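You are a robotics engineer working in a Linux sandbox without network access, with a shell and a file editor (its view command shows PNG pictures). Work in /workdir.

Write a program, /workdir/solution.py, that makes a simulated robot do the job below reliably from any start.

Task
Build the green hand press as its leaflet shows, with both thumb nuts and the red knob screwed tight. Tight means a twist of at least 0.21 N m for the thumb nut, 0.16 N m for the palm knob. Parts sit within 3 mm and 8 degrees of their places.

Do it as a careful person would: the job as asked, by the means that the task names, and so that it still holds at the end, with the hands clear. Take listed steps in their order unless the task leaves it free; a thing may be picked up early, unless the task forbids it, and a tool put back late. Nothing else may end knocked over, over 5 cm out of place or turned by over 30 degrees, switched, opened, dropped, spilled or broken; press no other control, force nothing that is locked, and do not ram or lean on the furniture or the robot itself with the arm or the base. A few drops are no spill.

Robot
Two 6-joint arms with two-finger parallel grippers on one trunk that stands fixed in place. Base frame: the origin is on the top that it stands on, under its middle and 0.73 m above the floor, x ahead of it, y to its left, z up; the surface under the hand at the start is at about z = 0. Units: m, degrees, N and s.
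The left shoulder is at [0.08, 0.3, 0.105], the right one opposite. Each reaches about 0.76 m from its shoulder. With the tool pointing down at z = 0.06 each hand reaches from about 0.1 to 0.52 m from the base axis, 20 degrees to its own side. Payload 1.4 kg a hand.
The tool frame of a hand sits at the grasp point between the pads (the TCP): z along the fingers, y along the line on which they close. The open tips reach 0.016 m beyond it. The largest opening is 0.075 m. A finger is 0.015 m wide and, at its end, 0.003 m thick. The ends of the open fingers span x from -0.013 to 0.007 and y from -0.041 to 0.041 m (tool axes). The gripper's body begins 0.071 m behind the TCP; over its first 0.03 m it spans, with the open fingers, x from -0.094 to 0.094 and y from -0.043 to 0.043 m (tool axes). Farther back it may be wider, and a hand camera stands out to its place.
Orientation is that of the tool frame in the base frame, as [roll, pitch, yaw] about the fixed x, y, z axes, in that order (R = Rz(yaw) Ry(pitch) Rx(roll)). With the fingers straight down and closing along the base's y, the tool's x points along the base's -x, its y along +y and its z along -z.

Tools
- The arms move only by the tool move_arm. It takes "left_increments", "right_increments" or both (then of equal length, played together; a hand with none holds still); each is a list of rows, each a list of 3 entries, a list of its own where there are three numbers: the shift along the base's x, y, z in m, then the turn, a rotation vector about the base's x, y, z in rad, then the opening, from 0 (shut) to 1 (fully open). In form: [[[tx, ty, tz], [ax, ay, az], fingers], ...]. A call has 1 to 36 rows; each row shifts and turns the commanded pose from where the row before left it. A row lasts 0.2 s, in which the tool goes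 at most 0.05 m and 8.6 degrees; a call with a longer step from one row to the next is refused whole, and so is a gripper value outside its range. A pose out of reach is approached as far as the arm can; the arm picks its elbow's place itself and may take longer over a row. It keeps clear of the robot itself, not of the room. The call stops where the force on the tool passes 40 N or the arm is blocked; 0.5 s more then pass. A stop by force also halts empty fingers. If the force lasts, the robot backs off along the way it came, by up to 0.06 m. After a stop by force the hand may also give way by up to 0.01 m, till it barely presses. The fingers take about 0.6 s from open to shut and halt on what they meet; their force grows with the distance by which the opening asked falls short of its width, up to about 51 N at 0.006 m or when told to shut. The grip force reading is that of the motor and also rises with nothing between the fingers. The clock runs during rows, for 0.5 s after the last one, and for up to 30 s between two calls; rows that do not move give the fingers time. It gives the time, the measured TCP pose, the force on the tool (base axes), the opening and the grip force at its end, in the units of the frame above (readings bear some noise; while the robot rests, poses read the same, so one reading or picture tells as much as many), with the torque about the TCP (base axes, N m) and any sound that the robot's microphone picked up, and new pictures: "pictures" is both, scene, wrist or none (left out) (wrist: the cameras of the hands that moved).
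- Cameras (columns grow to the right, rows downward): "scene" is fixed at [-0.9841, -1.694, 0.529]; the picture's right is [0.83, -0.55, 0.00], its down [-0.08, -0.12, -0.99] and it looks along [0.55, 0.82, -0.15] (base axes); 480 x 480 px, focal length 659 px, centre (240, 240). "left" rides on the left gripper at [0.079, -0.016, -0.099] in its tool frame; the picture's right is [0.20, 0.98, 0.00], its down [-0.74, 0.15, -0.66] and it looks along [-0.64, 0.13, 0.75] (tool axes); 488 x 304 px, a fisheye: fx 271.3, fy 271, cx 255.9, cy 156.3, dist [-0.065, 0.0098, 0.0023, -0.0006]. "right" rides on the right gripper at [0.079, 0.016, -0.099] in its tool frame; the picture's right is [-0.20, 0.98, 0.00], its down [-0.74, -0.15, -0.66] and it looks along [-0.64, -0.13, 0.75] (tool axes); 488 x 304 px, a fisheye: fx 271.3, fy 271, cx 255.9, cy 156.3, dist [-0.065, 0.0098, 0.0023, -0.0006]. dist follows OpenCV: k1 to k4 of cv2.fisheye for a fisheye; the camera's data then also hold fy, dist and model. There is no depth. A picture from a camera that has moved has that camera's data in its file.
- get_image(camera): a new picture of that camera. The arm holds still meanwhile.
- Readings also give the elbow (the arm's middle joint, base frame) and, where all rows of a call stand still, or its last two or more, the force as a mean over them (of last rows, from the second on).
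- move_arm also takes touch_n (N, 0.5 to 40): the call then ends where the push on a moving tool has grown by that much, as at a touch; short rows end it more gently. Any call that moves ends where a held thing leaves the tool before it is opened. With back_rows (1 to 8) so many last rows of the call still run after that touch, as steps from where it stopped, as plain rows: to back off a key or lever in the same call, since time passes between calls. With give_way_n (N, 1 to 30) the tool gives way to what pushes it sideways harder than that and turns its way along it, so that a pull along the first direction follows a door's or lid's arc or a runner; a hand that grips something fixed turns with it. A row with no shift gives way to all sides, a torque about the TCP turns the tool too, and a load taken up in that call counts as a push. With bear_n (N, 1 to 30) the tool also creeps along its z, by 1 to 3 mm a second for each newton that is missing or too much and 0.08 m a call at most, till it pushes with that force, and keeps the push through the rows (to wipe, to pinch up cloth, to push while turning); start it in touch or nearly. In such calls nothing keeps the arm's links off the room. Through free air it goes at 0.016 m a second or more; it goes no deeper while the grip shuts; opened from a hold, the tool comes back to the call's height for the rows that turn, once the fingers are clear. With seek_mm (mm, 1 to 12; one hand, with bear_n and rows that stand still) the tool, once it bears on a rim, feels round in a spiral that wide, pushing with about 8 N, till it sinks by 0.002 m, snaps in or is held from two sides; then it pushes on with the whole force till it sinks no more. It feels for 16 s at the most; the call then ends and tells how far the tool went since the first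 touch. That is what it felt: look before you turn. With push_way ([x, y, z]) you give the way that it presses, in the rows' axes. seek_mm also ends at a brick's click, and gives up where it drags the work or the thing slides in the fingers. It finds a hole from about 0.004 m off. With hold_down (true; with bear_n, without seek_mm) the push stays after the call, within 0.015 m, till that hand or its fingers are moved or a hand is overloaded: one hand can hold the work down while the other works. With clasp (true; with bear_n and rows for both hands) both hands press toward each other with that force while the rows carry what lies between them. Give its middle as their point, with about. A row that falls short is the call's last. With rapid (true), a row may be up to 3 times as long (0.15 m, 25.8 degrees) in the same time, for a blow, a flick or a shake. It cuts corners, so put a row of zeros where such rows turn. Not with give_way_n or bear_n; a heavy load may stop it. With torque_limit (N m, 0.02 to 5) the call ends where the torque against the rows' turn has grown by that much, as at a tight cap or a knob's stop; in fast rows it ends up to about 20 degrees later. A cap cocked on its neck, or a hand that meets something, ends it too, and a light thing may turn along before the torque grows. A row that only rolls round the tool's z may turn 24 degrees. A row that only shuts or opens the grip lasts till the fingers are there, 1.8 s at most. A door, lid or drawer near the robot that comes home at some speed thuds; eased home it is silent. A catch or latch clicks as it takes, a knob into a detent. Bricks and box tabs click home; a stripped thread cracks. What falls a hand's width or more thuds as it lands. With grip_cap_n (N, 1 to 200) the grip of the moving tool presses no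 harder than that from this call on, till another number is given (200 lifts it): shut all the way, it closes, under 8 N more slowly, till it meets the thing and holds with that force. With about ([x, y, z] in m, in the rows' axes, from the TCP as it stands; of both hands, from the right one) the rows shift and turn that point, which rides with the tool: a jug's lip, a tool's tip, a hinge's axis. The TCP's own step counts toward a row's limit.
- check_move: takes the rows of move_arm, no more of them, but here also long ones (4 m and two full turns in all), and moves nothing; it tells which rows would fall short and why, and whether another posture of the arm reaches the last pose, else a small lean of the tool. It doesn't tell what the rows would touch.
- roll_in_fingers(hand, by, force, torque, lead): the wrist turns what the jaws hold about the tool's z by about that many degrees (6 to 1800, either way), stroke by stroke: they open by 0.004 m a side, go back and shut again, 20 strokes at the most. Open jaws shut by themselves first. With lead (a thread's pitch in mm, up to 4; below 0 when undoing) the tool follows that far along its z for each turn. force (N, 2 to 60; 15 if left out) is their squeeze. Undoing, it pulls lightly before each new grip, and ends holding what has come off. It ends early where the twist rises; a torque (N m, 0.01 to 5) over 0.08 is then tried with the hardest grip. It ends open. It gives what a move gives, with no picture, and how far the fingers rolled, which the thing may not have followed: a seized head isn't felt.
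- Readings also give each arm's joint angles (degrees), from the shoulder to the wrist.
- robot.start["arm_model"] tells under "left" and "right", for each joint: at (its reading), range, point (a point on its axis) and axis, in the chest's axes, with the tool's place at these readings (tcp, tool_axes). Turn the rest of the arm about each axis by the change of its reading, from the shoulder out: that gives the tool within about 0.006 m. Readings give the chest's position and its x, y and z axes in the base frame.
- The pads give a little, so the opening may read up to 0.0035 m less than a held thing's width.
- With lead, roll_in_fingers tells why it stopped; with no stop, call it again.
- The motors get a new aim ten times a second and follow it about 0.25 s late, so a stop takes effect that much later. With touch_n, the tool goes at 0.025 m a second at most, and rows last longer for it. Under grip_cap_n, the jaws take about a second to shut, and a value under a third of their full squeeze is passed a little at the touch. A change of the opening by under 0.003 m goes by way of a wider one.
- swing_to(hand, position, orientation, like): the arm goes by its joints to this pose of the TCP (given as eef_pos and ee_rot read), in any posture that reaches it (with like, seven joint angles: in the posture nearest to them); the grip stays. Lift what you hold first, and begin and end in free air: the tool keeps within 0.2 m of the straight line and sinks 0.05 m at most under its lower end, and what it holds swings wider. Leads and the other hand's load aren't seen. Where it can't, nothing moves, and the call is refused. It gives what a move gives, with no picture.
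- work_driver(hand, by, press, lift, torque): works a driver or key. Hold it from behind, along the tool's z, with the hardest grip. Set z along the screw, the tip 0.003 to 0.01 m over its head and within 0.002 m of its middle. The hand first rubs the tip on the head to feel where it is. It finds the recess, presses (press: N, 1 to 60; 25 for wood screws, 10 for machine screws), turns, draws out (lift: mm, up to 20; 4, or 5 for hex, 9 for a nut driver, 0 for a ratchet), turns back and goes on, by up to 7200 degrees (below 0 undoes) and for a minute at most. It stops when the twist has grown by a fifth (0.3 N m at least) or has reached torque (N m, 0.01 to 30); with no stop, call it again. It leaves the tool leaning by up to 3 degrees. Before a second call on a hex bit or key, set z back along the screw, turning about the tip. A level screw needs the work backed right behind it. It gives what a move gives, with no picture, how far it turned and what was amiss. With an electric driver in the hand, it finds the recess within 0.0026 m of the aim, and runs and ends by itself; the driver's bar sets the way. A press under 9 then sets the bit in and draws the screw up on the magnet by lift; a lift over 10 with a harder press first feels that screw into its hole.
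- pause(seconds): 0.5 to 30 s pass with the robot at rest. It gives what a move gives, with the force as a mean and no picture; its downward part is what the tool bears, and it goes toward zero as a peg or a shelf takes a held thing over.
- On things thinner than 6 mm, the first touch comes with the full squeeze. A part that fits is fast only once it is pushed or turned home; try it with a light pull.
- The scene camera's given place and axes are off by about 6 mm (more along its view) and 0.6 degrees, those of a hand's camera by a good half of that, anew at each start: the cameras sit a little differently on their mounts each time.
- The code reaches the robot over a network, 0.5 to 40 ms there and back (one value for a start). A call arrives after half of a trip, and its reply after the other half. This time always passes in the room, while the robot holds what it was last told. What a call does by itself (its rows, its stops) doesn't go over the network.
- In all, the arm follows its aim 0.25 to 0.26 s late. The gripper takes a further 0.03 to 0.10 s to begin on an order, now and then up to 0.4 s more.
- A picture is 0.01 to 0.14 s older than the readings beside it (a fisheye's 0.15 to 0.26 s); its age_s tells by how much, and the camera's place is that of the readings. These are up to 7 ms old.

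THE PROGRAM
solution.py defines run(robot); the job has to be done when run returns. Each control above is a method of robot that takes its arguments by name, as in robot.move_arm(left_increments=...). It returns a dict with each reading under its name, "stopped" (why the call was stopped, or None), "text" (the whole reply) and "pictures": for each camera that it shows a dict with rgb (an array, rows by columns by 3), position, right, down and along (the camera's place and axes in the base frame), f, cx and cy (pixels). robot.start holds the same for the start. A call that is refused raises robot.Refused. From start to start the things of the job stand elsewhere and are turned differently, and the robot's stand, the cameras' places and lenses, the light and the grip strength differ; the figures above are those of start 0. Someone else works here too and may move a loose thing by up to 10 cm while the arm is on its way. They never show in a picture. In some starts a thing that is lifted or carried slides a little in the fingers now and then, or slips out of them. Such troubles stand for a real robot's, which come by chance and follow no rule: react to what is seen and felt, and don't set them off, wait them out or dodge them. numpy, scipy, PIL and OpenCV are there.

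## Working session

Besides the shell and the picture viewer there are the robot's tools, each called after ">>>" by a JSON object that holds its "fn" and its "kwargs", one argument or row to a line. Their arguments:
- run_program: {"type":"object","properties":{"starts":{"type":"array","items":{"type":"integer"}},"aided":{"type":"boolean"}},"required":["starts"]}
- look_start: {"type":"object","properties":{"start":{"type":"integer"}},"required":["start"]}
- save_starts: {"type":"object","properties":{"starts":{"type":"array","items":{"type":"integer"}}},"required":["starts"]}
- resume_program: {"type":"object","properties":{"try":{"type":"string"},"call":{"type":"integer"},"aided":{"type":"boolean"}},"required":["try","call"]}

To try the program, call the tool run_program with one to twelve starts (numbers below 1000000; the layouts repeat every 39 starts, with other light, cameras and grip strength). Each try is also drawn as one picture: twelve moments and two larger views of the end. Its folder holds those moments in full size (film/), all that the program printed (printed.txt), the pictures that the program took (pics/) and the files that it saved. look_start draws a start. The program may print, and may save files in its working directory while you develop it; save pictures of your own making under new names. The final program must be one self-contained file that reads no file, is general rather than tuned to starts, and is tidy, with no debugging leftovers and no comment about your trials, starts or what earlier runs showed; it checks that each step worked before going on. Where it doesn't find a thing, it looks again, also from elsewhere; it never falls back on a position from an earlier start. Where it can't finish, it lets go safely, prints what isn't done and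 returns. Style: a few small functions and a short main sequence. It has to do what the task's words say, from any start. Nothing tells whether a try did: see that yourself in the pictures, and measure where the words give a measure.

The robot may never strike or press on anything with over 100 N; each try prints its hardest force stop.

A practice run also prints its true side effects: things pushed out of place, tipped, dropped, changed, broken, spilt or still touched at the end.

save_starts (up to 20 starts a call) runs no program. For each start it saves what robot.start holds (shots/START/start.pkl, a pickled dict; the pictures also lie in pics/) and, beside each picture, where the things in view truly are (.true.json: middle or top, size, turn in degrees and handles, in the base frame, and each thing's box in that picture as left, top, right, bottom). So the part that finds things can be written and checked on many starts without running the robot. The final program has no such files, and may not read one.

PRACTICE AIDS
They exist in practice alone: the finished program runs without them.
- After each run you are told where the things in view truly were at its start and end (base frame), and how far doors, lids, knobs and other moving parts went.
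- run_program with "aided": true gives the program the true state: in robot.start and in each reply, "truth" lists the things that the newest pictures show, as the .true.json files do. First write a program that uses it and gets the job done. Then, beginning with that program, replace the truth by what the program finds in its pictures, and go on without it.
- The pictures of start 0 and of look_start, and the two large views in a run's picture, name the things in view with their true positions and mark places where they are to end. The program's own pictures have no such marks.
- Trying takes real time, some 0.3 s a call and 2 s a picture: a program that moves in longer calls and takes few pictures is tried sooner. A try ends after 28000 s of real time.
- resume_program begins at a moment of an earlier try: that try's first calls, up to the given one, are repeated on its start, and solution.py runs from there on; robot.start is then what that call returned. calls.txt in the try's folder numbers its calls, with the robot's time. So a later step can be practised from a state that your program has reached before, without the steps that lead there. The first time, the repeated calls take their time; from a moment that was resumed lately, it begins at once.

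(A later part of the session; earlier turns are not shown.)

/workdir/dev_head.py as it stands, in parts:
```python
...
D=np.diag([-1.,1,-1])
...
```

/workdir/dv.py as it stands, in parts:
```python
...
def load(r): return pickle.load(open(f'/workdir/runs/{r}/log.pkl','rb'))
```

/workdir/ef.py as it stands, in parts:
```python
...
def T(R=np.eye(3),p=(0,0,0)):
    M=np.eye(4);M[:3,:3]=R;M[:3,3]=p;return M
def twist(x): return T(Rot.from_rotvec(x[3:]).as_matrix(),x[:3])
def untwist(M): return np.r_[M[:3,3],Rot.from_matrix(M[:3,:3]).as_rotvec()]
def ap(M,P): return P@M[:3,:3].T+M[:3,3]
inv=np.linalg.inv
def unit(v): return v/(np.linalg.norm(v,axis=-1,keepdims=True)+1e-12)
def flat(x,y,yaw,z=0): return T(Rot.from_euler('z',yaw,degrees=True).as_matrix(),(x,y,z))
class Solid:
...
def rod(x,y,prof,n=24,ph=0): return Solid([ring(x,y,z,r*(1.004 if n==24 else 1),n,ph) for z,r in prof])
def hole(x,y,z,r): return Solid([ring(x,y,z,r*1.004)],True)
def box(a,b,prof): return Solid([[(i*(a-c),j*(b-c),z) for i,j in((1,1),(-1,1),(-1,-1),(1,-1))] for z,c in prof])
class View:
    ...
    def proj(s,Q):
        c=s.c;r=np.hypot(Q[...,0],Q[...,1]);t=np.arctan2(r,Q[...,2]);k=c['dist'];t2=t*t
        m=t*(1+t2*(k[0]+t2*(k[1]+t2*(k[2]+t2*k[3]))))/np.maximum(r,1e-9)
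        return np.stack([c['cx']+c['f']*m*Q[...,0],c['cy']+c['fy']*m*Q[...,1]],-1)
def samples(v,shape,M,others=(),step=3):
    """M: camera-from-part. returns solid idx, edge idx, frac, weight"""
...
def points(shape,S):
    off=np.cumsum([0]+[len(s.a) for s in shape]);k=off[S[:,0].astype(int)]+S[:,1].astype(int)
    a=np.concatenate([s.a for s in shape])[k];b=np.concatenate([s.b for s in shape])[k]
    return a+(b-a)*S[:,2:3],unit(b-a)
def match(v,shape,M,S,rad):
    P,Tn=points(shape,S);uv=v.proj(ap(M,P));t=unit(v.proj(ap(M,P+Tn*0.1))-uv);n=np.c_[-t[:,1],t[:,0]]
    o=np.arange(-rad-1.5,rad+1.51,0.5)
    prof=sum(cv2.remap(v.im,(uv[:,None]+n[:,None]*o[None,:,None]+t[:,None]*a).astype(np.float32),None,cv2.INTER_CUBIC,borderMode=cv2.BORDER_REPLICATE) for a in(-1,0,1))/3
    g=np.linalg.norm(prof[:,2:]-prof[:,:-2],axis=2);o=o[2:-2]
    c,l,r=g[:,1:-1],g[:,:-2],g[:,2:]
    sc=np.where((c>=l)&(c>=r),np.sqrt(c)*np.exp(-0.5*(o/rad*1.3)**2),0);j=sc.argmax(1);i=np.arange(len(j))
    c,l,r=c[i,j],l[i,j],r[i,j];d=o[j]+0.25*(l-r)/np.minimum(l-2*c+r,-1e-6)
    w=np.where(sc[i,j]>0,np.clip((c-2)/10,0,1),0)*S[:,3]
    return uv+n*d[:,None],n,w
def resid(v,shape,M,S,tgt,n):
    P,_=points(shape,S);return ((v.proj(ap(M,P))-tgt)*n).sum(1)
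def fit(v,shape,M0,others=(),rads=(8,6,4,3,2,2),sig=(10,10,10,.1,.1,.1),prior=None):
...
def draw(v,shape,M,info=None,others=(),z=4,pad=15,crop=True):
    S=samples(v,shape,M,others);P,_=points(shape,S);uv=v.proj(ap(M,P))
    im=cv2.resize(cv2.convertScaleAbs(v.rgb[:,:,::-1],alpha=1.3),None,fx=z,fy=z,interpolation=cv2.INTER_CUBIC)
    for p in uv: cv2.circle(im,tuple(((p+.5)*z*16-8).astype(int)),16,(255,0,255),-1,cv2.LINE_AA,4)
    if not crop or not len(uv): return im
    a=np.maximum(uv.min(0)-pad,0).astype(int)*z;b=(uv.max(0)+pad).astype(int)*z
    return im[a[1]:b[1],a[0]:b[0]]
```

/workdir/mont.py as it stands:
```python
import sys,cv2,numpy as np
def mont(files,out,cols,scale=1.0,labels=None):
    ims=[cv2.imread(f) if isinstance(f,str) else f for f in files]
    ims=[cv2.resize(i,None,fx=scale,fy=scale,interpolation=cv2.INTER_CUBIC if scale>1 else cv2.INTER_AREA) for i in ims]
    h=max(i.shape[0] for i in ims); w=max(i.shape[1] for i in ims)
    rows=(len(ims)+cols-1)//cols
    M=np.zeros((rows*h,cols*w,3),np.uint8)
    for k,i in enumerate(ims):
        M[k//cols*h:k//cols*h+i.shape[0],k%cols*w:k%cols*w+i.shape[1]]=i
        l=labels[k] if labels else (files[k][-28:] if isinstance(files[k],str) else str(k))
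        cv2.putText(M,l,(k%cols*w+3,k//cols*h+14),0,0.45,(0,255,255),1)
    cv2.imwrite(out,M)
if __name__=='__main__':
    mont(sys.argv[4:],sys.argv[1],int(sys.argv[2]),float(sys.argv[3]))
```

View /workdir/tmp/m1.png

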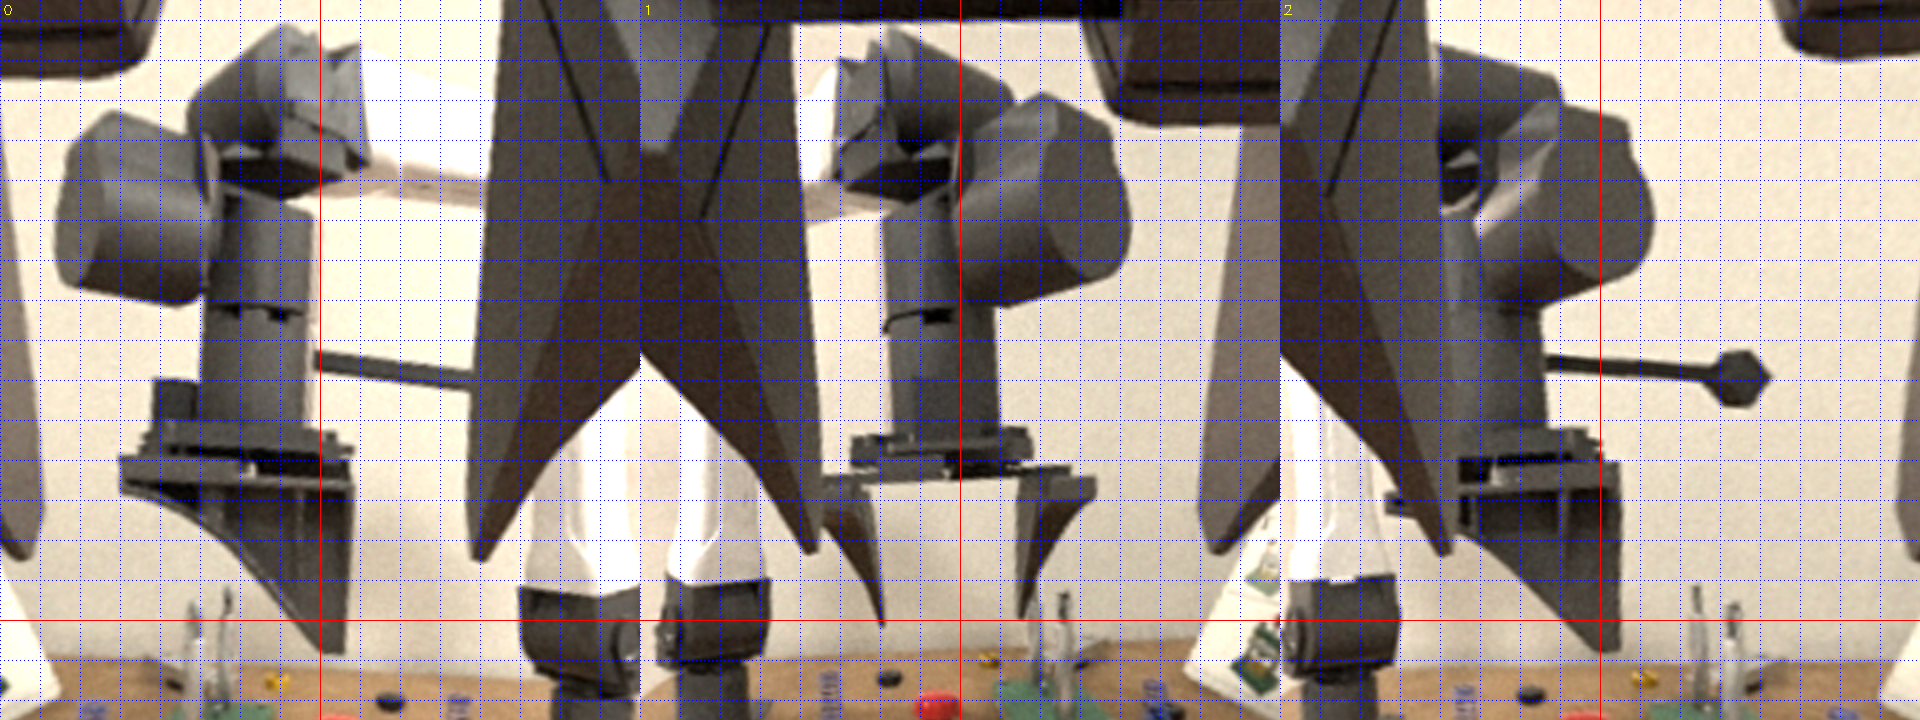

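```bash
cd /workdir; cat >> ef.py <<'E'
def fingers(gap):
    out=[]
    for s in(1,-1):
        def rg(z,xb,th,i=0):
            y=sorted((s*(gap/2+i),s*(gap/2+th)));return [(7,y[1],z),(xb,y[1],z),(xb,y[0],z),(7,y[0],z)]
        out+=[Solid([rg(-14,-27,7.5),rg(16,-3,2)]),Solid([rg(-66,-69,24),rg(-50,-56,24),rg(-14,-27,7.5)])]
    return out+[Solid([[(7,45,z),(-94,45,z),(-94,-45,z),(7,-45,z)] for z in(-90,-60)])]
def toolT(o,side='left'): return T(Rot.from_euler('xyz',o[side+'_ee_rot'],degrees=True).as_matrix(),np.array(o[side+'_eef_pos'])*1000)
def mkview(o):
    v=View(o['pictures']['left']);v.tool=toolT(o);v.X=inv(v.M)@v.tool;v.occ=[(fingers(o['left_finger_gap']*1000),v.X,2.5)];v.o=o;return v
def coarse(v,shape,M,others,rng=20):
    S=samples(v,shape,M,others);P,Tn=points(shape,S);uv=v.proj(ap(M,P));t=unit(v.proj(ap(M,P+Tn*0.1))-uv)
    b=cv2.GaussianBlur(v.im,(0,0),1.2);gx=cv2.Sobel(b,-1,1,0)/8;gy=cv2.Sobel(b,-1,0,1)/8
    best=(-1,);
    for dx in range(-rng,rng+1,2):
        for dy in range(-rng,rng+1,2):
            x=np.clip(uv[:,0]+dx+.5,0,487).astype(int);y=np.clip(uv[:,1]+dy+.5,0,303).astype(int)
            s=(np.minimum(np.linalg.norm(gx[y,x]*t[:,1:]-gy[y,x]*t[:,:1],axis=1),5)*S[:,3]).sum()
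            if s>best[0]:best=(s,dx,dy)
    return twist(np.array([0,0,0,-best[2]/265,best[1]/265,0]))@M
from scipy.optimize import least_squares
def fitshape(views,Ms,mk,p0,free,rads=(3,2,2),sig=(10,10,10,.1,.1,.1)):
    p=dict(p0);Ms=list(Ms)
    for rad in rads:
        sh=mk(**p);D=[]
        for v,M in zip(views,Ms):
            S=samples(v,sh,M,v.occ);D.append((S,)+match(v,sh,M,S,rad))
        def f(x):
            q=dict(p);q.update(zip(free,x[:len(free)]));sh=mk(**q);r=[]
            for k,(v,M,(S,tg,n,w)) in enumerate(zip(views,Ms,D)):
                d=x[len(free)+6*k:len(free)+6*k+6]*[1,1,1,.01,.01,.01]
                r+=[resid(v,sh,M@twist(d),S,tg,n)*np.sqrt(w),d/sig]
            return np.concatenate(r+[(x[:len(free)]-[p0[k] for k in free])*0.03])
        o=least_squares(f,np.r_[[p[k] for k in free],np.zeros(6*len(views))],loss='cauchy',f_scale=rad/6,max_nfev=12,x_scale=1.0,diff_step=None)
        p.update(zip(free,o.x));Ms=[M@twist(o.x[len(free)+6*k:len(free)+6*k+6]*[1,1,1,.01,.01,.01]) for k,M in enumerate(Ms)]
        sd=np.sqrt(np.diag(np.linalg.inv(o.jac.T@o.jac)))*0.3
    print({k:f'{p[k]:.2f}+-{s:.2f}' for k,s in zip(free,sd)})
    return p,Ms
E
cat > fitbase.py <<'E'
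from dv import *
from ef import *
def base(a=80,b=40,h=16,c=1.2,bx=70,by=30,br=5,bh=3,px=55,pr=7,ph=98,sr=4,sh=124,dx=25,dr=3,dh=26):
    S=[box(a,b,[(0,c),(c,0),(h-c,0),(h,c)])]
    S+=[rod(i*bx,j*by,[(h,br),(h+bh,br)],6) for i in(1,-1) for j in(1,-1)]
    for i in(1,-1): S+=[rod(i*px,0,[(h,pr),(ph-1,pr),(ph,pr-1)]),rod(i*px,0,[(ph,sr),(sh-1,sr),(sh,sr-.8)]),rod(i*dx,0,[(h,dr),(dh-1,dr),(dh,dr-1)])]
    return S
if __name__=='__main__':
    L=load('005_start0');V=[mkview(L[i]['o']) for i in(2,3,4,5,6,7,8,9,12,13,17,20)]
    B=flat(350,192,90);Ms=[]
    for v in V:
        M=coarse(v,base()[:5],inv(v.M)@B,v.occ);M,i=fit(v,base()[:5],M,v.occ);Ms.append(M);print(round(i['q'],2),untwist(inv(B)@v.M@M)*[1,1,1,57,57,57])
    pickle.dump(Ms,open('tmp/Ms.pkl','wb'))
    mont([draw(v,base(),M,others=v.occ,z=2) for v,M in zip(V,Ms)],'tmp/m1.png',4)
E
python3 fitbase.py
```

```text
0.62 [ 5.9092  0.9308 -6.6641  4.05   -2.5022  1.954 ]
0.64 [ 2.1497  2.8398 -8.4307  4.021  -1.5715  0.9976]
0.71 [-0.2448  6.0067 -7.9657  1.7025 -2.89    0.9731]
0.77 [ 1.1954  6.473  -7.4987  2.1433 -2.5935  0.1873]
0.69 [ 7.3053  2.5464 -5.5992  3.543  -2.2037  1.2649]
0.77 [ 7.3111  5.9502 -5.0457  2.7059 -0.2986  0.9483]
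0.7 [ 2.5089  5.983  -3.8862  2.7834 -1.8177  0.3535]
0.74 [ 9.4469 -2.6974 -7.8245  0.8564 -1.4261  1.1281]
0.69 [ 3.9053 -1.0494 -7.51    1.5575 -2.3111  1.5764]
0.73 [ 8.3119 -1.0263 -6.0144  1.4255 -2.1658  1.6391]
0.6 [ 2.7582 -2.0072  1.4349  2.4028 -1.434  -0.6178]
0.63 [ 3.9156  0.3511 -3.3117  1.7011 -2.1025  1.2227]
```

View /workdir/tmp/m1.png

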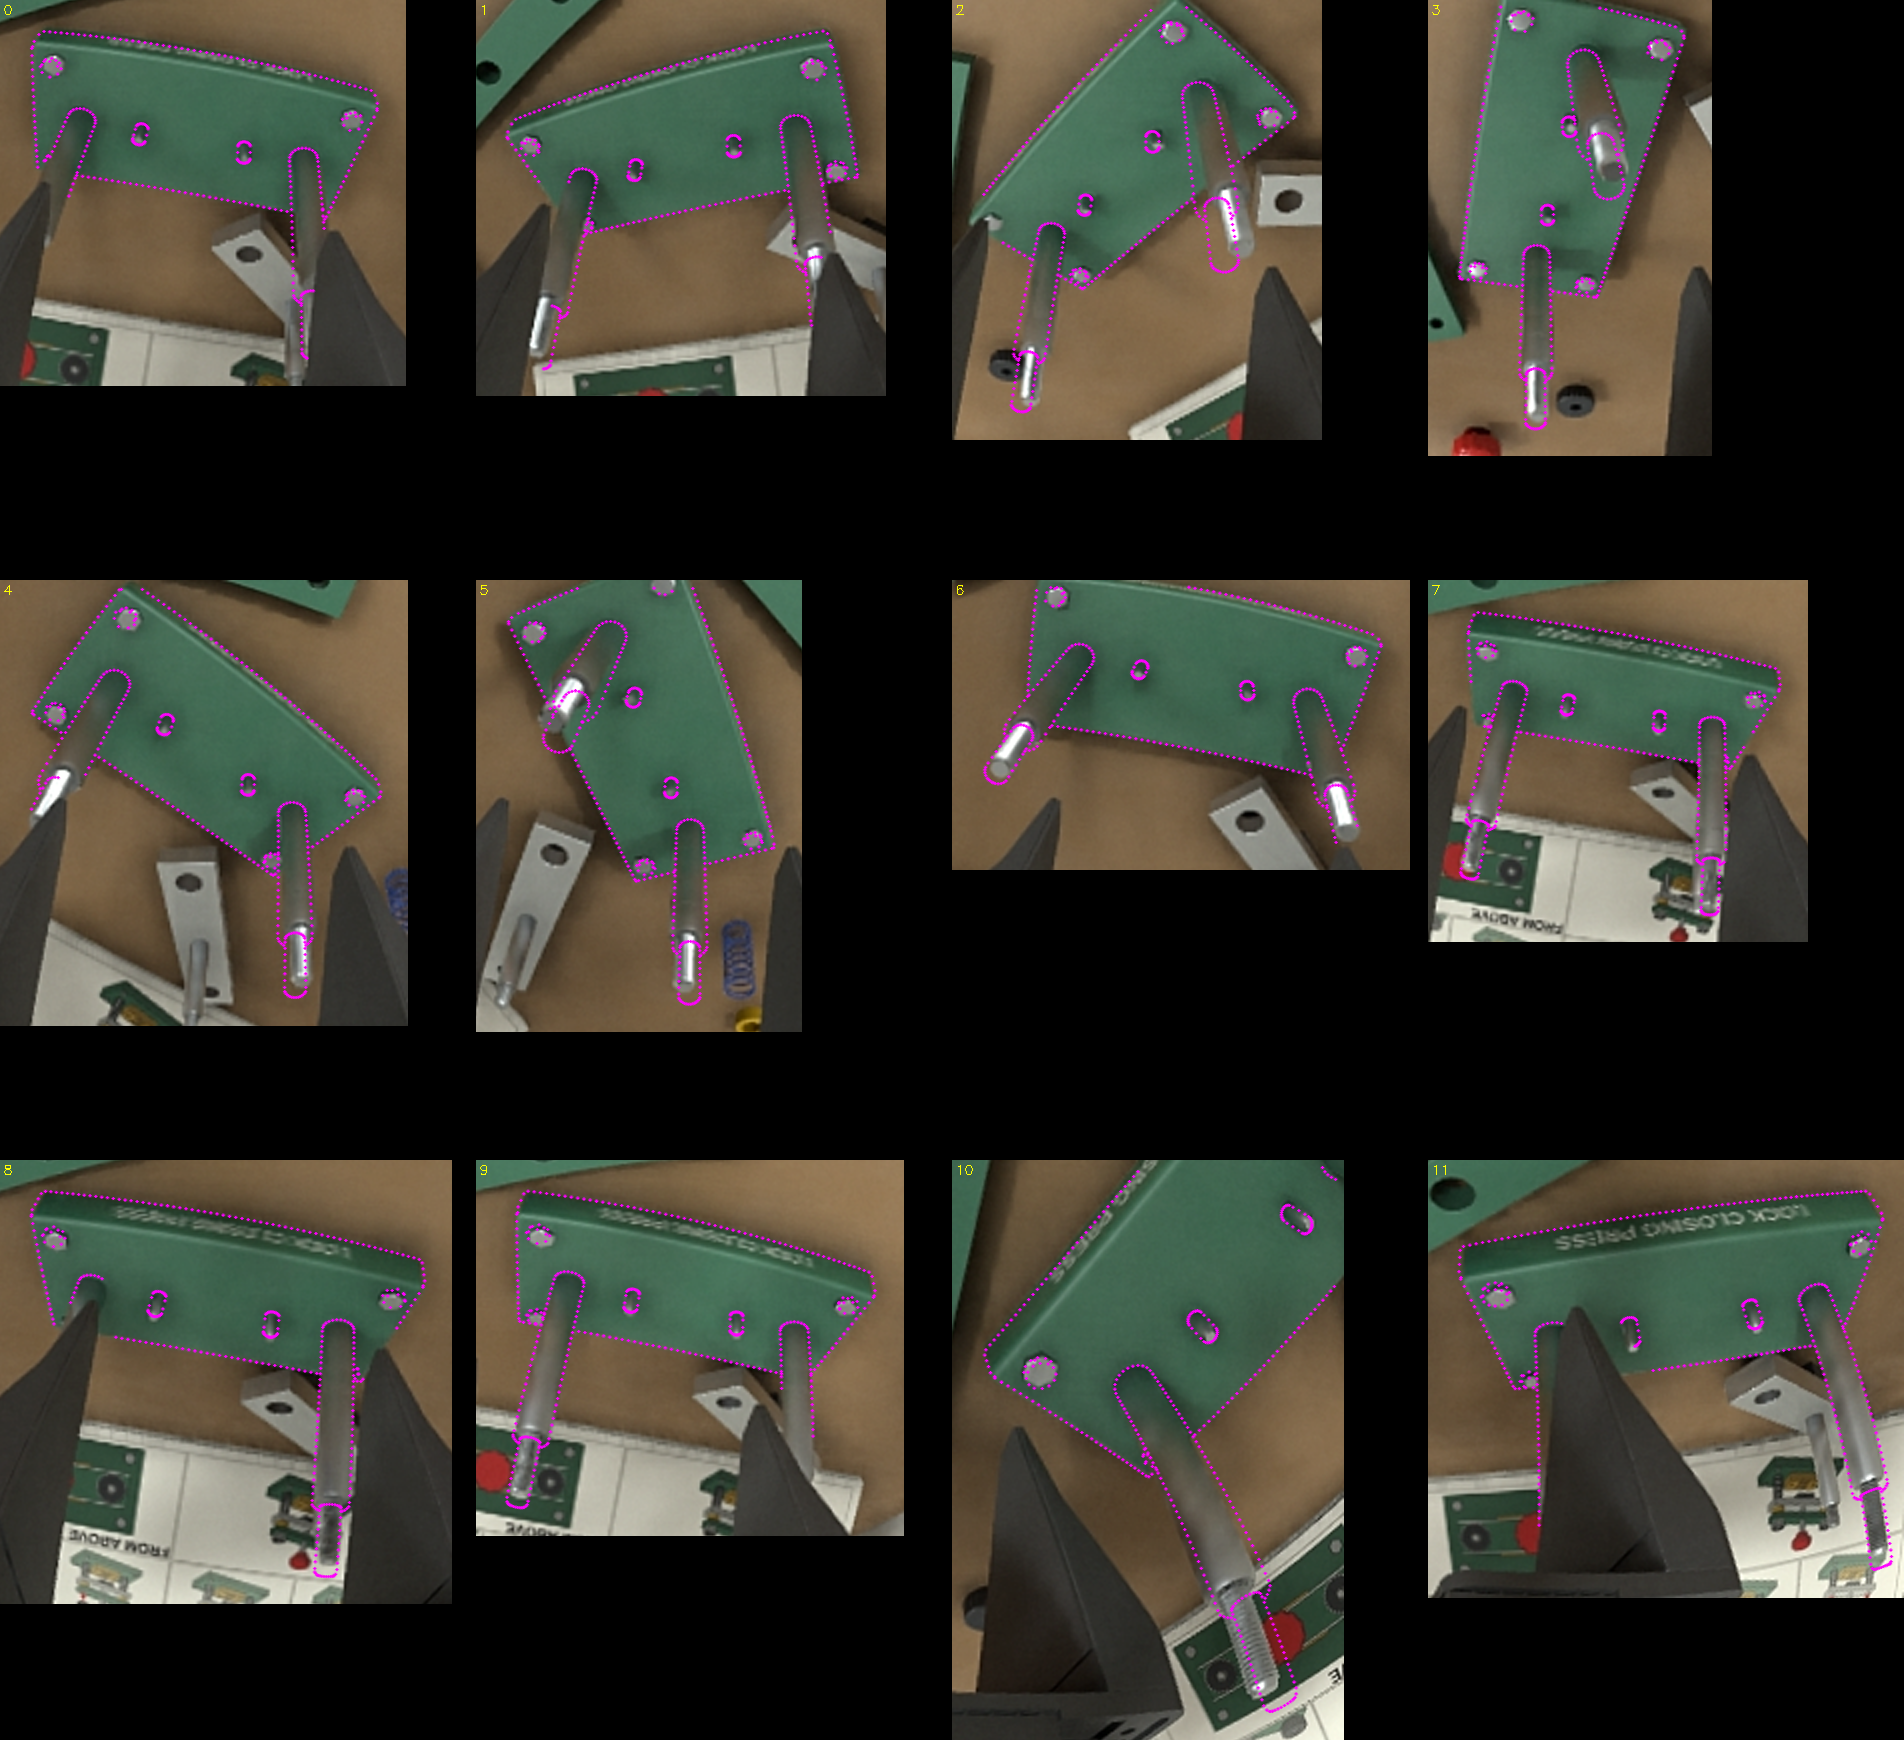

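```bash
cd /workdir; cat > fb2.py <<'E'
from fitbase import *
L=load('005_start0');V=[mkview(L[i]['o']) for i in(2,3,4,5,6,7,8,9,12,13,17,20)]
Ms=pickle.load(open('tmp/Ms.pkl','rb'));B=flat(350,192,90)
p=dict(a=80,b=40,h=16,c=1.2,bx=70,by=30,br=5,bh=3,px=55,pr=7,ph=96,sr=4,sh=121,dx=25,dr=3,dh=26)
p,Ms=fitshape(V,Ms,lambda **k:base(**k)[:5],p,'b h c bx by br bh'.split(),rads=(3,3,2))
Ms=[fit(v,base(**p),M,v.occ,rads=(6,5,4,3,2))[0] for v,M in zip(V,Ms)]
p,Ms=fitshape(V,Ms,base,p,[k for k in p if k!='px'],rads=(4,3,2))
Ms=[fit(v,base(**p),M,v.occ,rads=(6,5,4,3,2))[0] for v,M in zip(V,Ms)]
p,Ms=fitshape(V,Ms,base,p,[k for k in p if k!='px'],rads=(3,2,1.5))
for v,M in zip(V,Ms): print(untwist(inv(B)@v.M@M)*[1,1,1,57,57,57])
pickle.dump((p,Ms),open('tmp/Ms2.pkl','wb'))
mont([draw(v,base(**p),M,others=v.occ,z=3) for v,M in [list(zip(V,Ms))[k] for k in(2,3,6,9,10,11)]],'tmp/m1.png',3)
E
time python3 fb2.py
```

```text
{'b': '39.78+-0.05', 'h': '22.24+-0.20', 'c': '3.13+-0.14', 'bx': '68.77+-0.06', 'by': '30.74+-0.07', 'br': '5.46+-0.04', 'bh': '0.29+-0.10'}
{'a': '79.37+-0.06', 'b': '39.34+-0.04', 'h': '18.43+-0.12', 'c': '1.50+-0.09', 'bx': '68.12+-0.05', 'by': '30.11+-0.06', 'br': '5.23+-0.04', 'bh': '2.25+-0.10', 'pr': '7.00+-0.02', 'ph': '95.32+-0.13', 'sr': '3.82+-0.03', 'sh': '118.97+-0.15', 'dx': '24.85+-0.05', 'dr': '3.03+-0.04', 'dh': '24.86+-0.15'}
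{'a': '79.50+-0.07', 'b': '39.48+-0.05', 'h': '18.35+-0.13', 'c': '1.62+-0.11', 'bx': '68.07+-0.06', 'by': '30.18+-0.06', 'br': '5.30+-0.04', 'bh': '2.44+-0.10', 'pr': '6.99+-0.02', 'ph': '95.50+-0.14', 'sr': '3.82+-0.03', 'sh': '120.47+-0.16', 'dx': '24.94+-0.05', 'dr': '3.02+-0.05', 'dh': '25.01+-0.16'}
[ 5.8723  3.0456 -6.5087  2.447  -2.0472  1.3578]
[ 3.1097  5.3261 -7.3684  2.8867 -1.28    0.6062]
[ 0.4354  6.3488 -8.3847  3.3918 -3.263   1.6038]
[ 4.9056  6.9512 -4.862   2.5765 -2.2225  0.3611]
[ 6.8383  3.7173 -5.2462  2.851  -1.6696  0.9986]
[ 5.6679  6.1246 -5.3051  3.3639 -1.392   1.0705]
[ 2.6469  6.6449 -3.5398  3.056  -1.6206  0.3142]
[ 9.1256 -1.7078 -8.3914  1.7888 -1.7165  1.5325]
[ 4.0341 -0.5531 -8.5254  2.3026 -1.7225  1.0574]
[ 8.1587 -0.2236 -6.7069  2.1929 -1.8714  1.3941]
[ 2.6886 -0.0112  1.1316  0.9179 -2.1755  0.4962]
[ 3.9093  0.6144 -4.5686  2.3695 -1.9047  1.0384]
real	0m38.303s
user	0m48.995s
sys	0m0.323s
```

View /workdir/tmp/m1.png

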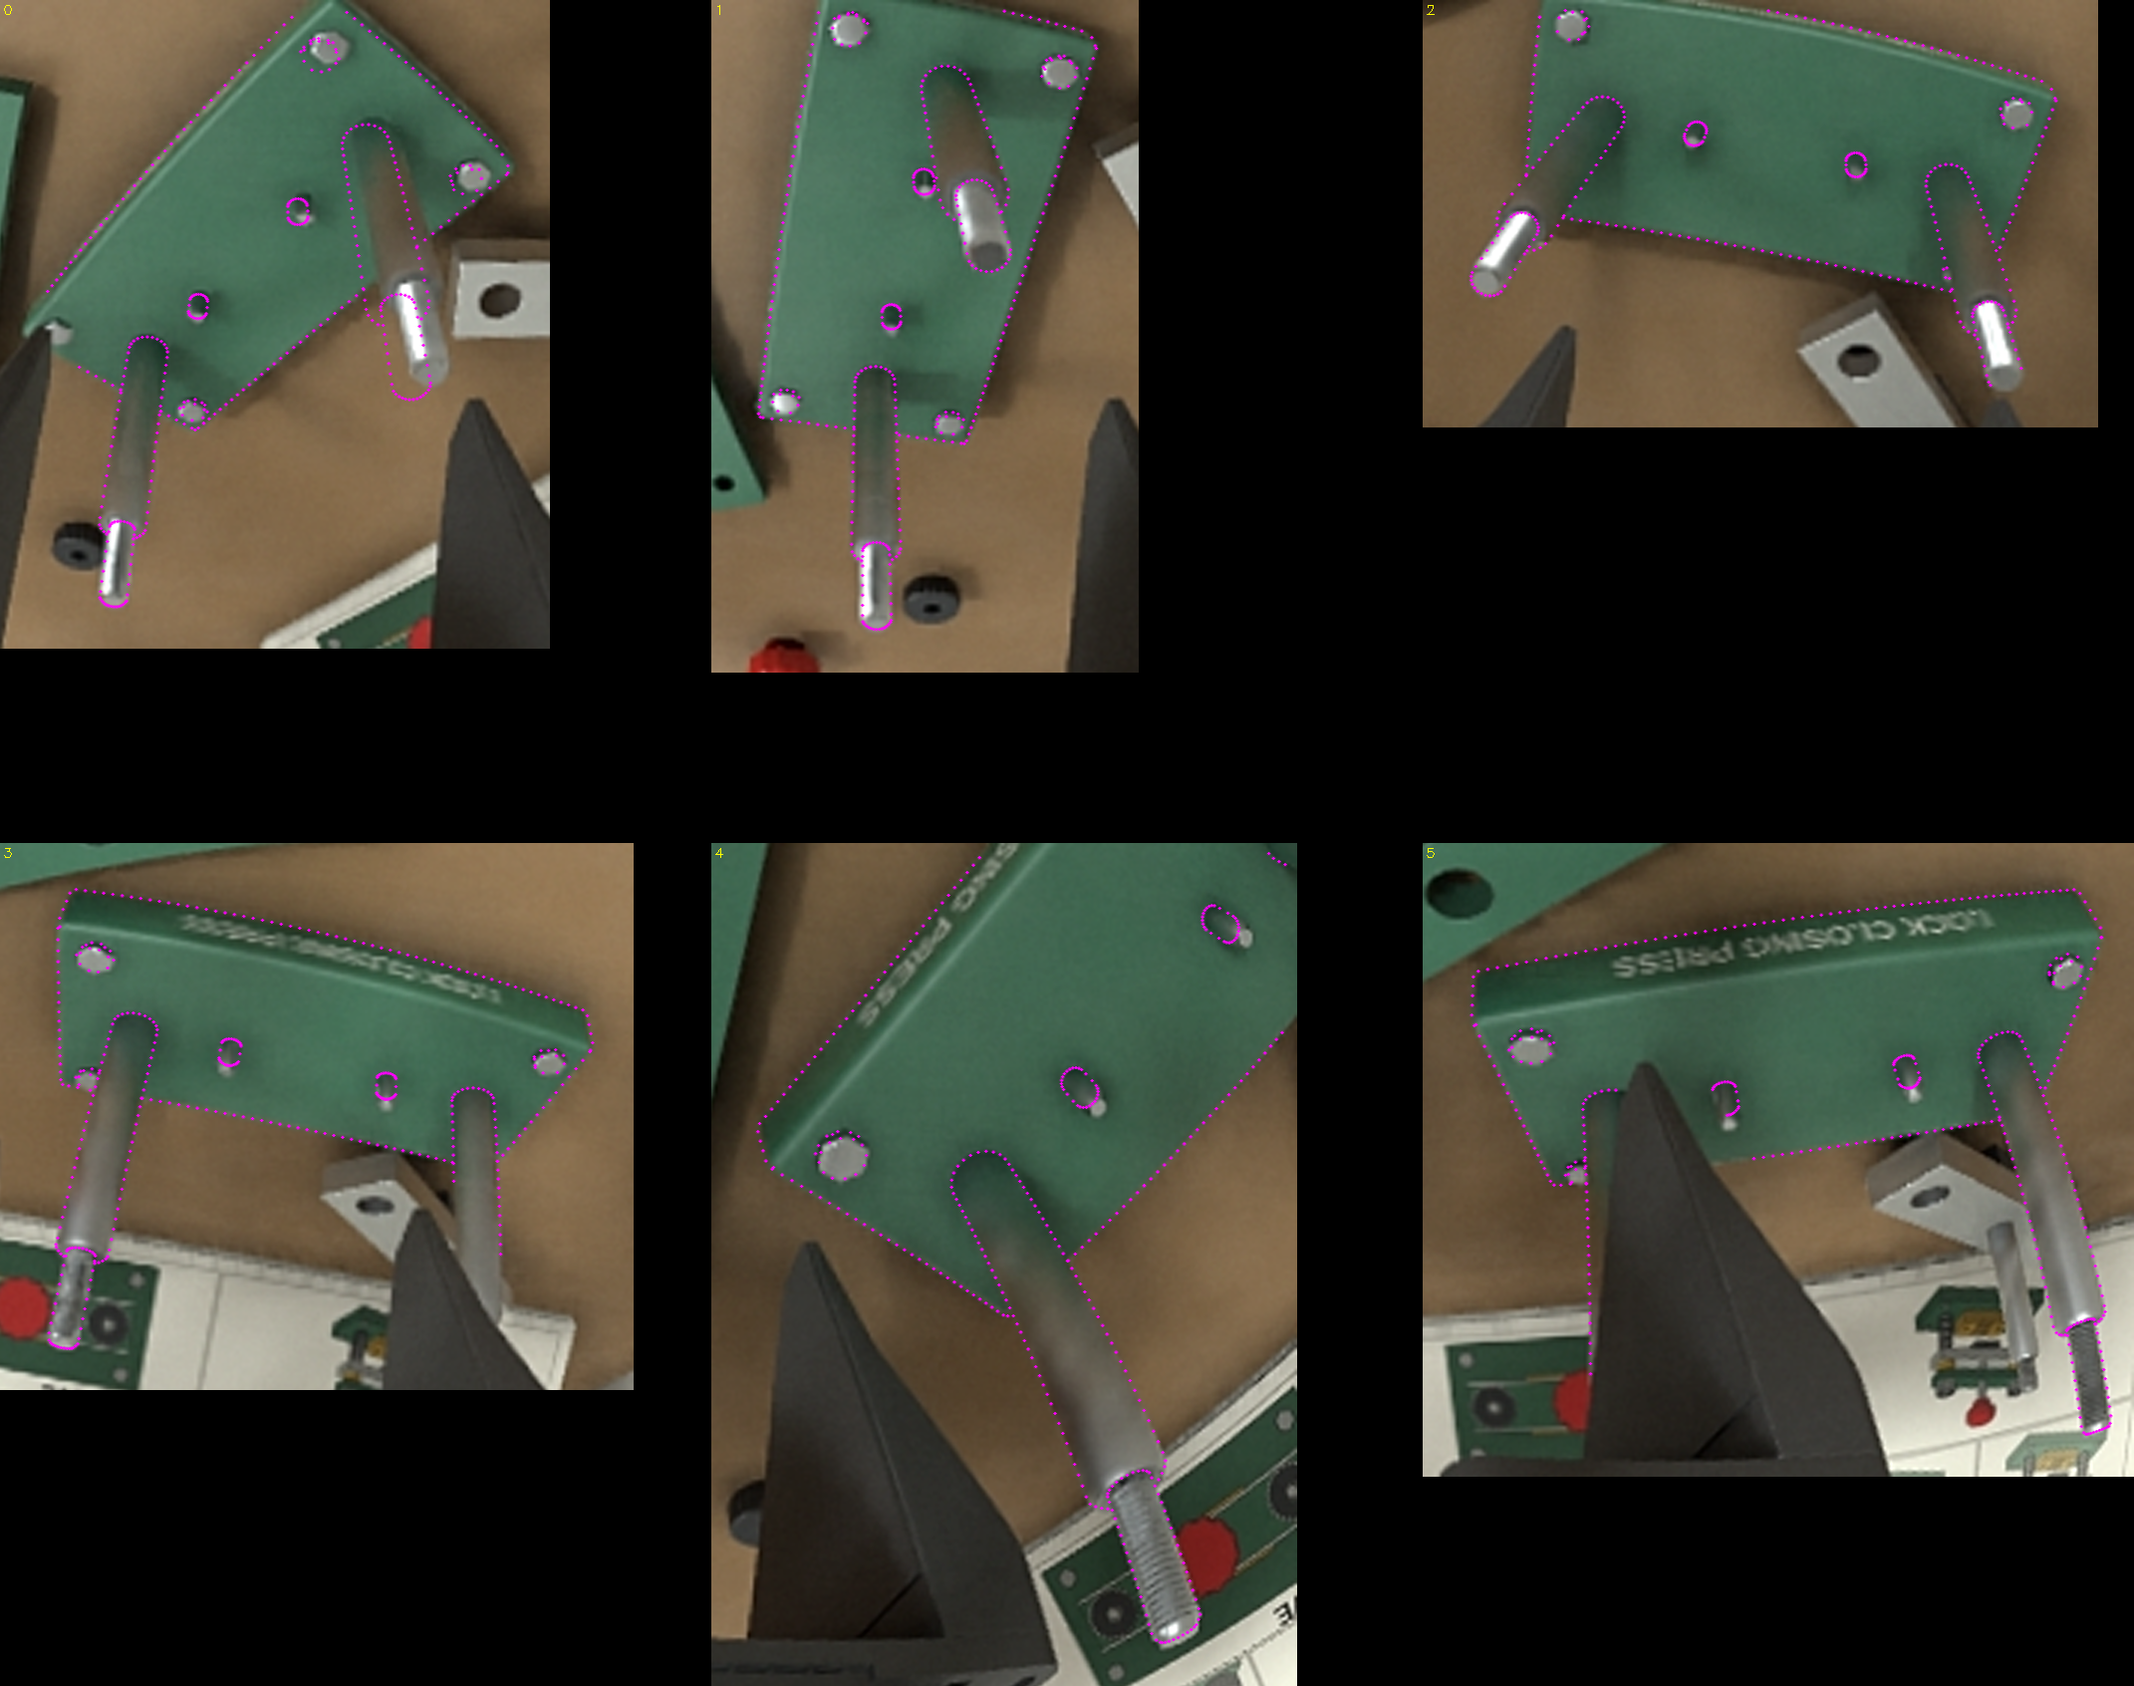

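```bash
cd /workdir; python3 - <<'E'
import re
s=open('ef.py').read()
s=s.replace("""    sc=np.where((c>=l)&(c>=r),np.sqrt(c)*np.exp(-0.5*(o/rad*1.3)**2),0);""","""    tint=np.array([getattr(s,'tint',(0,0,0)) for s in shape],float)[S[:,0].astype(int)]*S[:,4:5]
    ctr=np.array([s.V.mean(0) for s in shape])[S[:,0].astype(int)]
    out=np.sign(((uv-v.proj(ap(M,ctr)))*n).sum(1))
    tp=(np.log(np.maximum(prof,0)+8)*tint[:,None]).sum(2);pol=np.clip((tp[:,:-4]-tp[:,4:])*out[:,None]/0.1,0.15,1)
    sc=np.where((c>=l)&(c>=r),pol*np.sqrt(c)*np.exp(-0.5*(o/rad*1.3)**2),0);""")
s+='''
GREEN,YELLOW,BLUE,RED,DARK=(-1,1,0),(0,1,-1),(-1,0,1),(1,-1,0),(-1,0,.5)
def tinted(t,*ss):
    for s in ss: s.tint=t
    return list(ss)
def multifit(v,shape,M0,others=(),n=6,sd=(2,2,2,.015,.015,.015),**k):
    rs=np.random.RandomState(0);best=fit(v,shape,M0,others,**k)
    for i in range(n):
        k2=dict(k);k2['prior']=M0;k2['rads']=(6,4,3,2,2)
        c=fit(v,shape,best[0]@twist(rs.randn(6)*sd),others,**k2)
        if c[1]['q']>best[1]['q']: best=c
    return best
'''
open('ef.py','w').write(s)
E
cat > parts.py <<'E'
from dv import *
from ef import *
def base(a=80,b=40,h=18,c=1.5,bx=68,by=30,br=5.3,bh=2.5,px=55,pr=7,ph=96,sr=3.9,sh=121,dx=25,dr=3,dh=29,dt=1.7,dc=3,sc=1,pc=1):
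    S=tinted(GREEN,box(a,b,[(0,c),(c,0),(h-c,0),(h,c)]))
    S+=tinted((1,-1,0),*[rod(i*bx,j*by,[(h,br),(h+bh,br)],6) for i in(1,-1) for j in(1,-1)])
    for i in(1,-1): S+=[rod(i*px,0,[(h,pr),(ph-pc,pr),(ph,pr-pc)]),rod(i*px,0,[(ph,sr),(sh-sc,sr),(sh,sr-sc)]),rod(i*dx,0,[(h,dr),(dh-dc,dr),(dh,dt)])]
    return S
def bridge(a=70,b=14,h=12,px=55,r=4.5,rc=6.7): return tinted(GREEN,box(a,b,[(0,0),(h,0)]))+[hole(px,0,h,r),hole(-px,0,h,r),hole(0,0,h,rc)]
def die(a=34,b=18,h=16,px=25,r=3.5): return tinted(YELLOW,box(a,b,[(0,0),(h,0)]))+[hole(px,0,h,r),hole(-px,0,h,r)]
def ram(a=70,b=16,z0=8,z1=22,px=55,r=7.5,pa=22,pb=14,sr=6,sh=76,tr=3.9,th=89): return [box(a,b,[(z0,0),(z1,0)]),box(pa,pb,[(0,0),(z0,0)]),hole(px,0,z1,r),hole(-px,0,z1,r),rod(0,0,[(z1,sr),(sh-1,sr),(sh,sr-1)]),rod(0,0,[(sh,tr),(th-1,tr),(th,tr-1)])]
def collar(R=12,h=12,r=7.5): return tinted(YELLOW,rod(0,0,[(0,R),(h,R)]))+[hole(0,0,h,r)]
def nut(R=13.8,h=14,r=4.2): return tinted(DARK,rod(0,0,[(0,R),(h,R)]))+[hole(0,0,h,r)]
def spring(R=9.5,h=50,r=7.5): return tinted(BLUE,rod(0,0,[(0,R),(h,R)]))+[hole(0,0,h,r)]
def knob(R=19.5,r=11,z0=11,z1=23,r2=16,z2=27,r3=8,h=29): return tinted(RED,rod(0,0,[(0,r),(z0,r)]),rod(0,0,[(z0,R),(z1,R),(z2,r2),(h,r3)]))
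import inspect
def defaults(f): return {k:v.default for k,v in inspect.signature(f).parameters.items()}
E
cat > fb3.py <<'E'
from parts import *
L=load('005_start0');L2=load('006_start4');ims=[]
A=lambda *k:[mkview(L[i]['o']) for i in k];Bv=lambda *k:[mkview(L2[i]['o']) for i in k]
for mk,V,W,free in [(bridge,A(17,20,23,11,9),flat(276,117,113),'b h px r rc'),(die,Bv(30,33,36,39),flat(263,80,-10),'b h px r'),(ram,A(53,56,59,4,5,7,47,0),flat(458,271,45),'b z0 z1 px r pa pb sr sh tr th'),(collar,Bv(39,42,36),flat(230,195,0),'h r'),(nut,A(26,29),flat(182,202,0),'h r'),(spring,A(47,50,44),flat(346,337,0),'R r'),(knob,Bv(42,45,48),flat(252,292,0),'r z0 z1 r2 z2 r3')]:
    Ms=[]
    for v in V:
        M=coarse(v,mk(),inv(v.M)@W,v.occ);M,i=multifit(v,mk(),M,v.occ,sig=(10,10,10,.04,.04,.04));Ms.append(M);print(mk.__name__,round(i['q'],2),untwist(inv(W)@v.M@M)*[1,1,1,57,57,57])
    p,Ms=fitshape(V,Ms,mk,defaults(mk),free.split(),rads=(4,3,2,2))
    ims+=[draw(v,mk(**p),M,others=v.occ,z=3 if mk in(bridge,ram) else 4) for v,M in list(zip(V,Ms))[:3]]
ims=[i[:480,:640] for i in ims]
mont(ims[:9],'tmp/m1.png',3);mont([i[:420,:480] for i in ims[9:]],'tmp/m2.png',4)
V=A(2,3,4,5,6,7,8,9,12,13,17,20);p,Ms=pickle.load(open('tmp/Ms2.pkl','rb'));p=defaults(base)
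for k in range(2):
    Ms=[multifit(v,base(**p),M,v.occ,n=4)[0] for v,M in zip(V,Ms)]
    p,Ms=fitshape(V,Ms,base,p,[k for k in p if k!='px'],rads=(2,1.5))
pickle.dump((p,Ms),open('tmp/Ms3.pkl','wb'))
for v,M in zip(V,Ms): print(untwist(inv(flat(350,192,90))@v.M@M)*[1,1,1,57,57,57])
E
time python3 fb3.py
```

```text
bridge 0.95 [ 4.3739 -4.1372  0.2899 -0.7646 -2.9922  0.723 ]
bridge 0.97 [ 3.7896 -6.3386 -6.0484 -0.1992 -2.0177  0.7723]
bridge 0.97 [ 4.7655 -9.3829 -4.1023  0.1922 -2.4825  1.0681]
bridge 0.96 [ 4.1713 -4.6912 -8.1575  0.7907 -2.542   0.7094]
bridge 0.99 [  7.4063 -10.0436  -9.4436  -0.1547  -1.7596   1.1608]
{'b': '13.93+-0.03', 'h': '11.34+-0.08', 'px': '55.15+-0.05', 'r': '4.47+-0.03', 'rc': '6.74+-0.03'}
die 0.76 [-5.1849 -2.3284 -4.6598 -0.6647  1.904   3.2798]
die 0.87 [ 1.7276 -6.8058 -4.7202 -2.43    0.6799  2.6797]
die 0.73 [ 3.2941 -3.268  -4.325  -1.3581  1.8928  3.612 ]
die 0.91 [ 1.3978 -0.1043 -5.9522 -0.4775  1.1048  3.5487]
{'b': '17.97+-0.03', 'h': '15.48+-0.11', 'px': '25.00+-0.05', 'r': '3.39+-0.03'}
ram 0.87 [ 1.6654  2.5861 -3.1294  2.636   1.0946  1.1855]
ram 0.86 [ 1.8192  1.0349 -5.2637  1.8265  0.5383  1.8259]
ram 0.84 [-0.8451  1.6348 -3.8427  2.6001  1.3351  1.4789]
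ram 0.87 [ 2.6899  9.7092 -7.7928  2.292   0.0918  1.3525]
ram 0.88 [ 3.7015 10.7078 -3.8276  2.7327 -0.1392  0.8144]
ram 0.88 [ 4.3418 12.3079 -5.7946  3.224   0.3639  1.3023]
ram 0.85 [  0.635   -0.3485 -10.2049   2.4881   2.1086   1.3039]
ram 0.83 [-0.2301  4.8292 -6.3165  2.4065  0.8488  1.488 ]
{'b': '15.97+-0.02', 'z0': '0.05+-0.08', 'z1': '13.56+-0.09', 'px': '55.01+-0.04', 'r': '7.34+-0.02', 'pa': '20.86+-0.98', 'pb': '15.99+-0.04', 'sr': '5.92+-0.02', 'sh': '67.44+-0.16', 'tr': '3.87+-0.04', 'th': '78.80+-0.16'}
collar 0.85 [-4.6821 -1.4093 -4.8806 -0.5558  0.9922 -1.0917]
collar 0.83 [ 2.8471 -6.3892 -5.5796 -1.6232  0.4794 -2.028 ]
collar 0.92 [-3.0175 -3.2172 -9.2853 -1.4267  1.8569 -0.7811]
{'h': '11.33+-0.15', 'r': '7.62+-0.05'}
nut 0.72 [ 4.3684  3.7661 -5.2399  0.6623 -1.6801  1.6093]
nut 0.58 [10.6489  0.7885 -6.5922  0.028  -1.9763  1.5282]
{'h': '10.06+-0.23', 'r': '4.28+-0.06'}
spring 0.72 [ 0.4526 -0.5143 -6.3747  1.1534  2.3303 -0.4982]
spring 0.85 [ 3.3211 -2.4728 -9.8439  0.2889  2.7488 -1.0184]
spring 0.81 [ 4.5667 -7.7026 -6.7637 -1.2878  1.8724 -1.0113]
{'R': '9.39+-0.08', 'r': '7.38+-0.09'}
knob 0.75 [-4.8744 -5.2497 -6.9773 -1.9617  3.6817 -1.6553]
knob 0.92 [-0.0752 -3.6216 -4.314  -0.8156  0.8577 -0.9796]
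knob 0.66 [ 1.5699 -4.238  -3.3734 -0.8989  0.6608 -1.2518]
{'r': '12.43+-0.29', 'z0': '12.37+-0.42', 'z1': '22.73+-0.43', 'r2': '18.85+-0.53', 'z2': '24.35+-0.66', 'r3': '8.00+-10.00'}
{'a': '79.56+-0.07', 'b': '39.44+-0.05', 'h': '18.47+-0.13', 'c': '1.69+-0.11', 'bx': '68.00+-0.06', 'by': '30.16+-0.06', 'br': '5.28+-0.04', 'bh': '2.43+-0.10', 'pr': '6.97+-0.02', 'ph': '95.88+-0.16', 'sr': '3.84+-0.03', 'sh': '120.98+-0.18', 'dx': '24.96+-0.04', 'dr': '3.00+-0.05', 'dh': '28.98+-0.12', 'dt': '1.80+-0.04', 'dc': '4.96+-0.48', 'sc': '1.38+-0.20', 'pc': '1.37+-0.15'}
{'a': '79.57+-0.06', 'b': '39.45+-0.05', 'h': '18.43+-0.13', 'c': '1.71+-0.10', 'bx': '67.99+-0.06', 'by': '30.17+-0.06', 'br': '5.27+-0.04', 'bh': '2.47+-0.10', 'pr': '6.96+-0.02', 'ph': '95.88+-0.16', 'sr': '3.85+-0.03', 'sh': '120.98+-0.18', 'dx': '24.95+-0.04', 'dr': '2.99+-0.05', 'dh': '28.93+-0.12', 'dt': '1.80+-0.04', 'dc': '10.67+-1.16', 'sc': '1.43+-0.20', 'pc': '1.45+-0.16'}
[ 5.8606  3.0075 -6.5978  2.3043 -2.0934  1.3803]
[ 3.4674  5.8032 -6.6567  3.0861 -1.6836  0.8505]
[ 3.501   7.3458 -5.9501  2.9866 -1.9871  0.6759]
[ 5.0485  6.9594 -4.721   2.5501 -2.2262  0.3771]
[ 6.8551  3.6553 -5.3592  2.7702 -1.7037  0.9723]
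[ 5.6086  6.1051 -5.3363  3.3186 -1.3977  1.076 ]
[ 2.6593  6.6396 -3.6285  3.0237 -1.6363  0.3339]
[ 9.1033 -1.6897 -8.4237  1.696  -1.706   1.4971]
[ 4.0225 -0.5795 -8.6343  2.2215 -1.7818  1.1413]
[ 8.163  -0.2622 -6.8023  2.1063 -1.8622  1.3834]
[ 2.8705  0.5792  1.9088  1.5124 -2.3923  0.5217]
[ 3.9215  0.5188 -4.7201  2.2765 -1.9411  1.0883]
real	0m42.438s
user	0m50.564s
sys	0m0.459s
```

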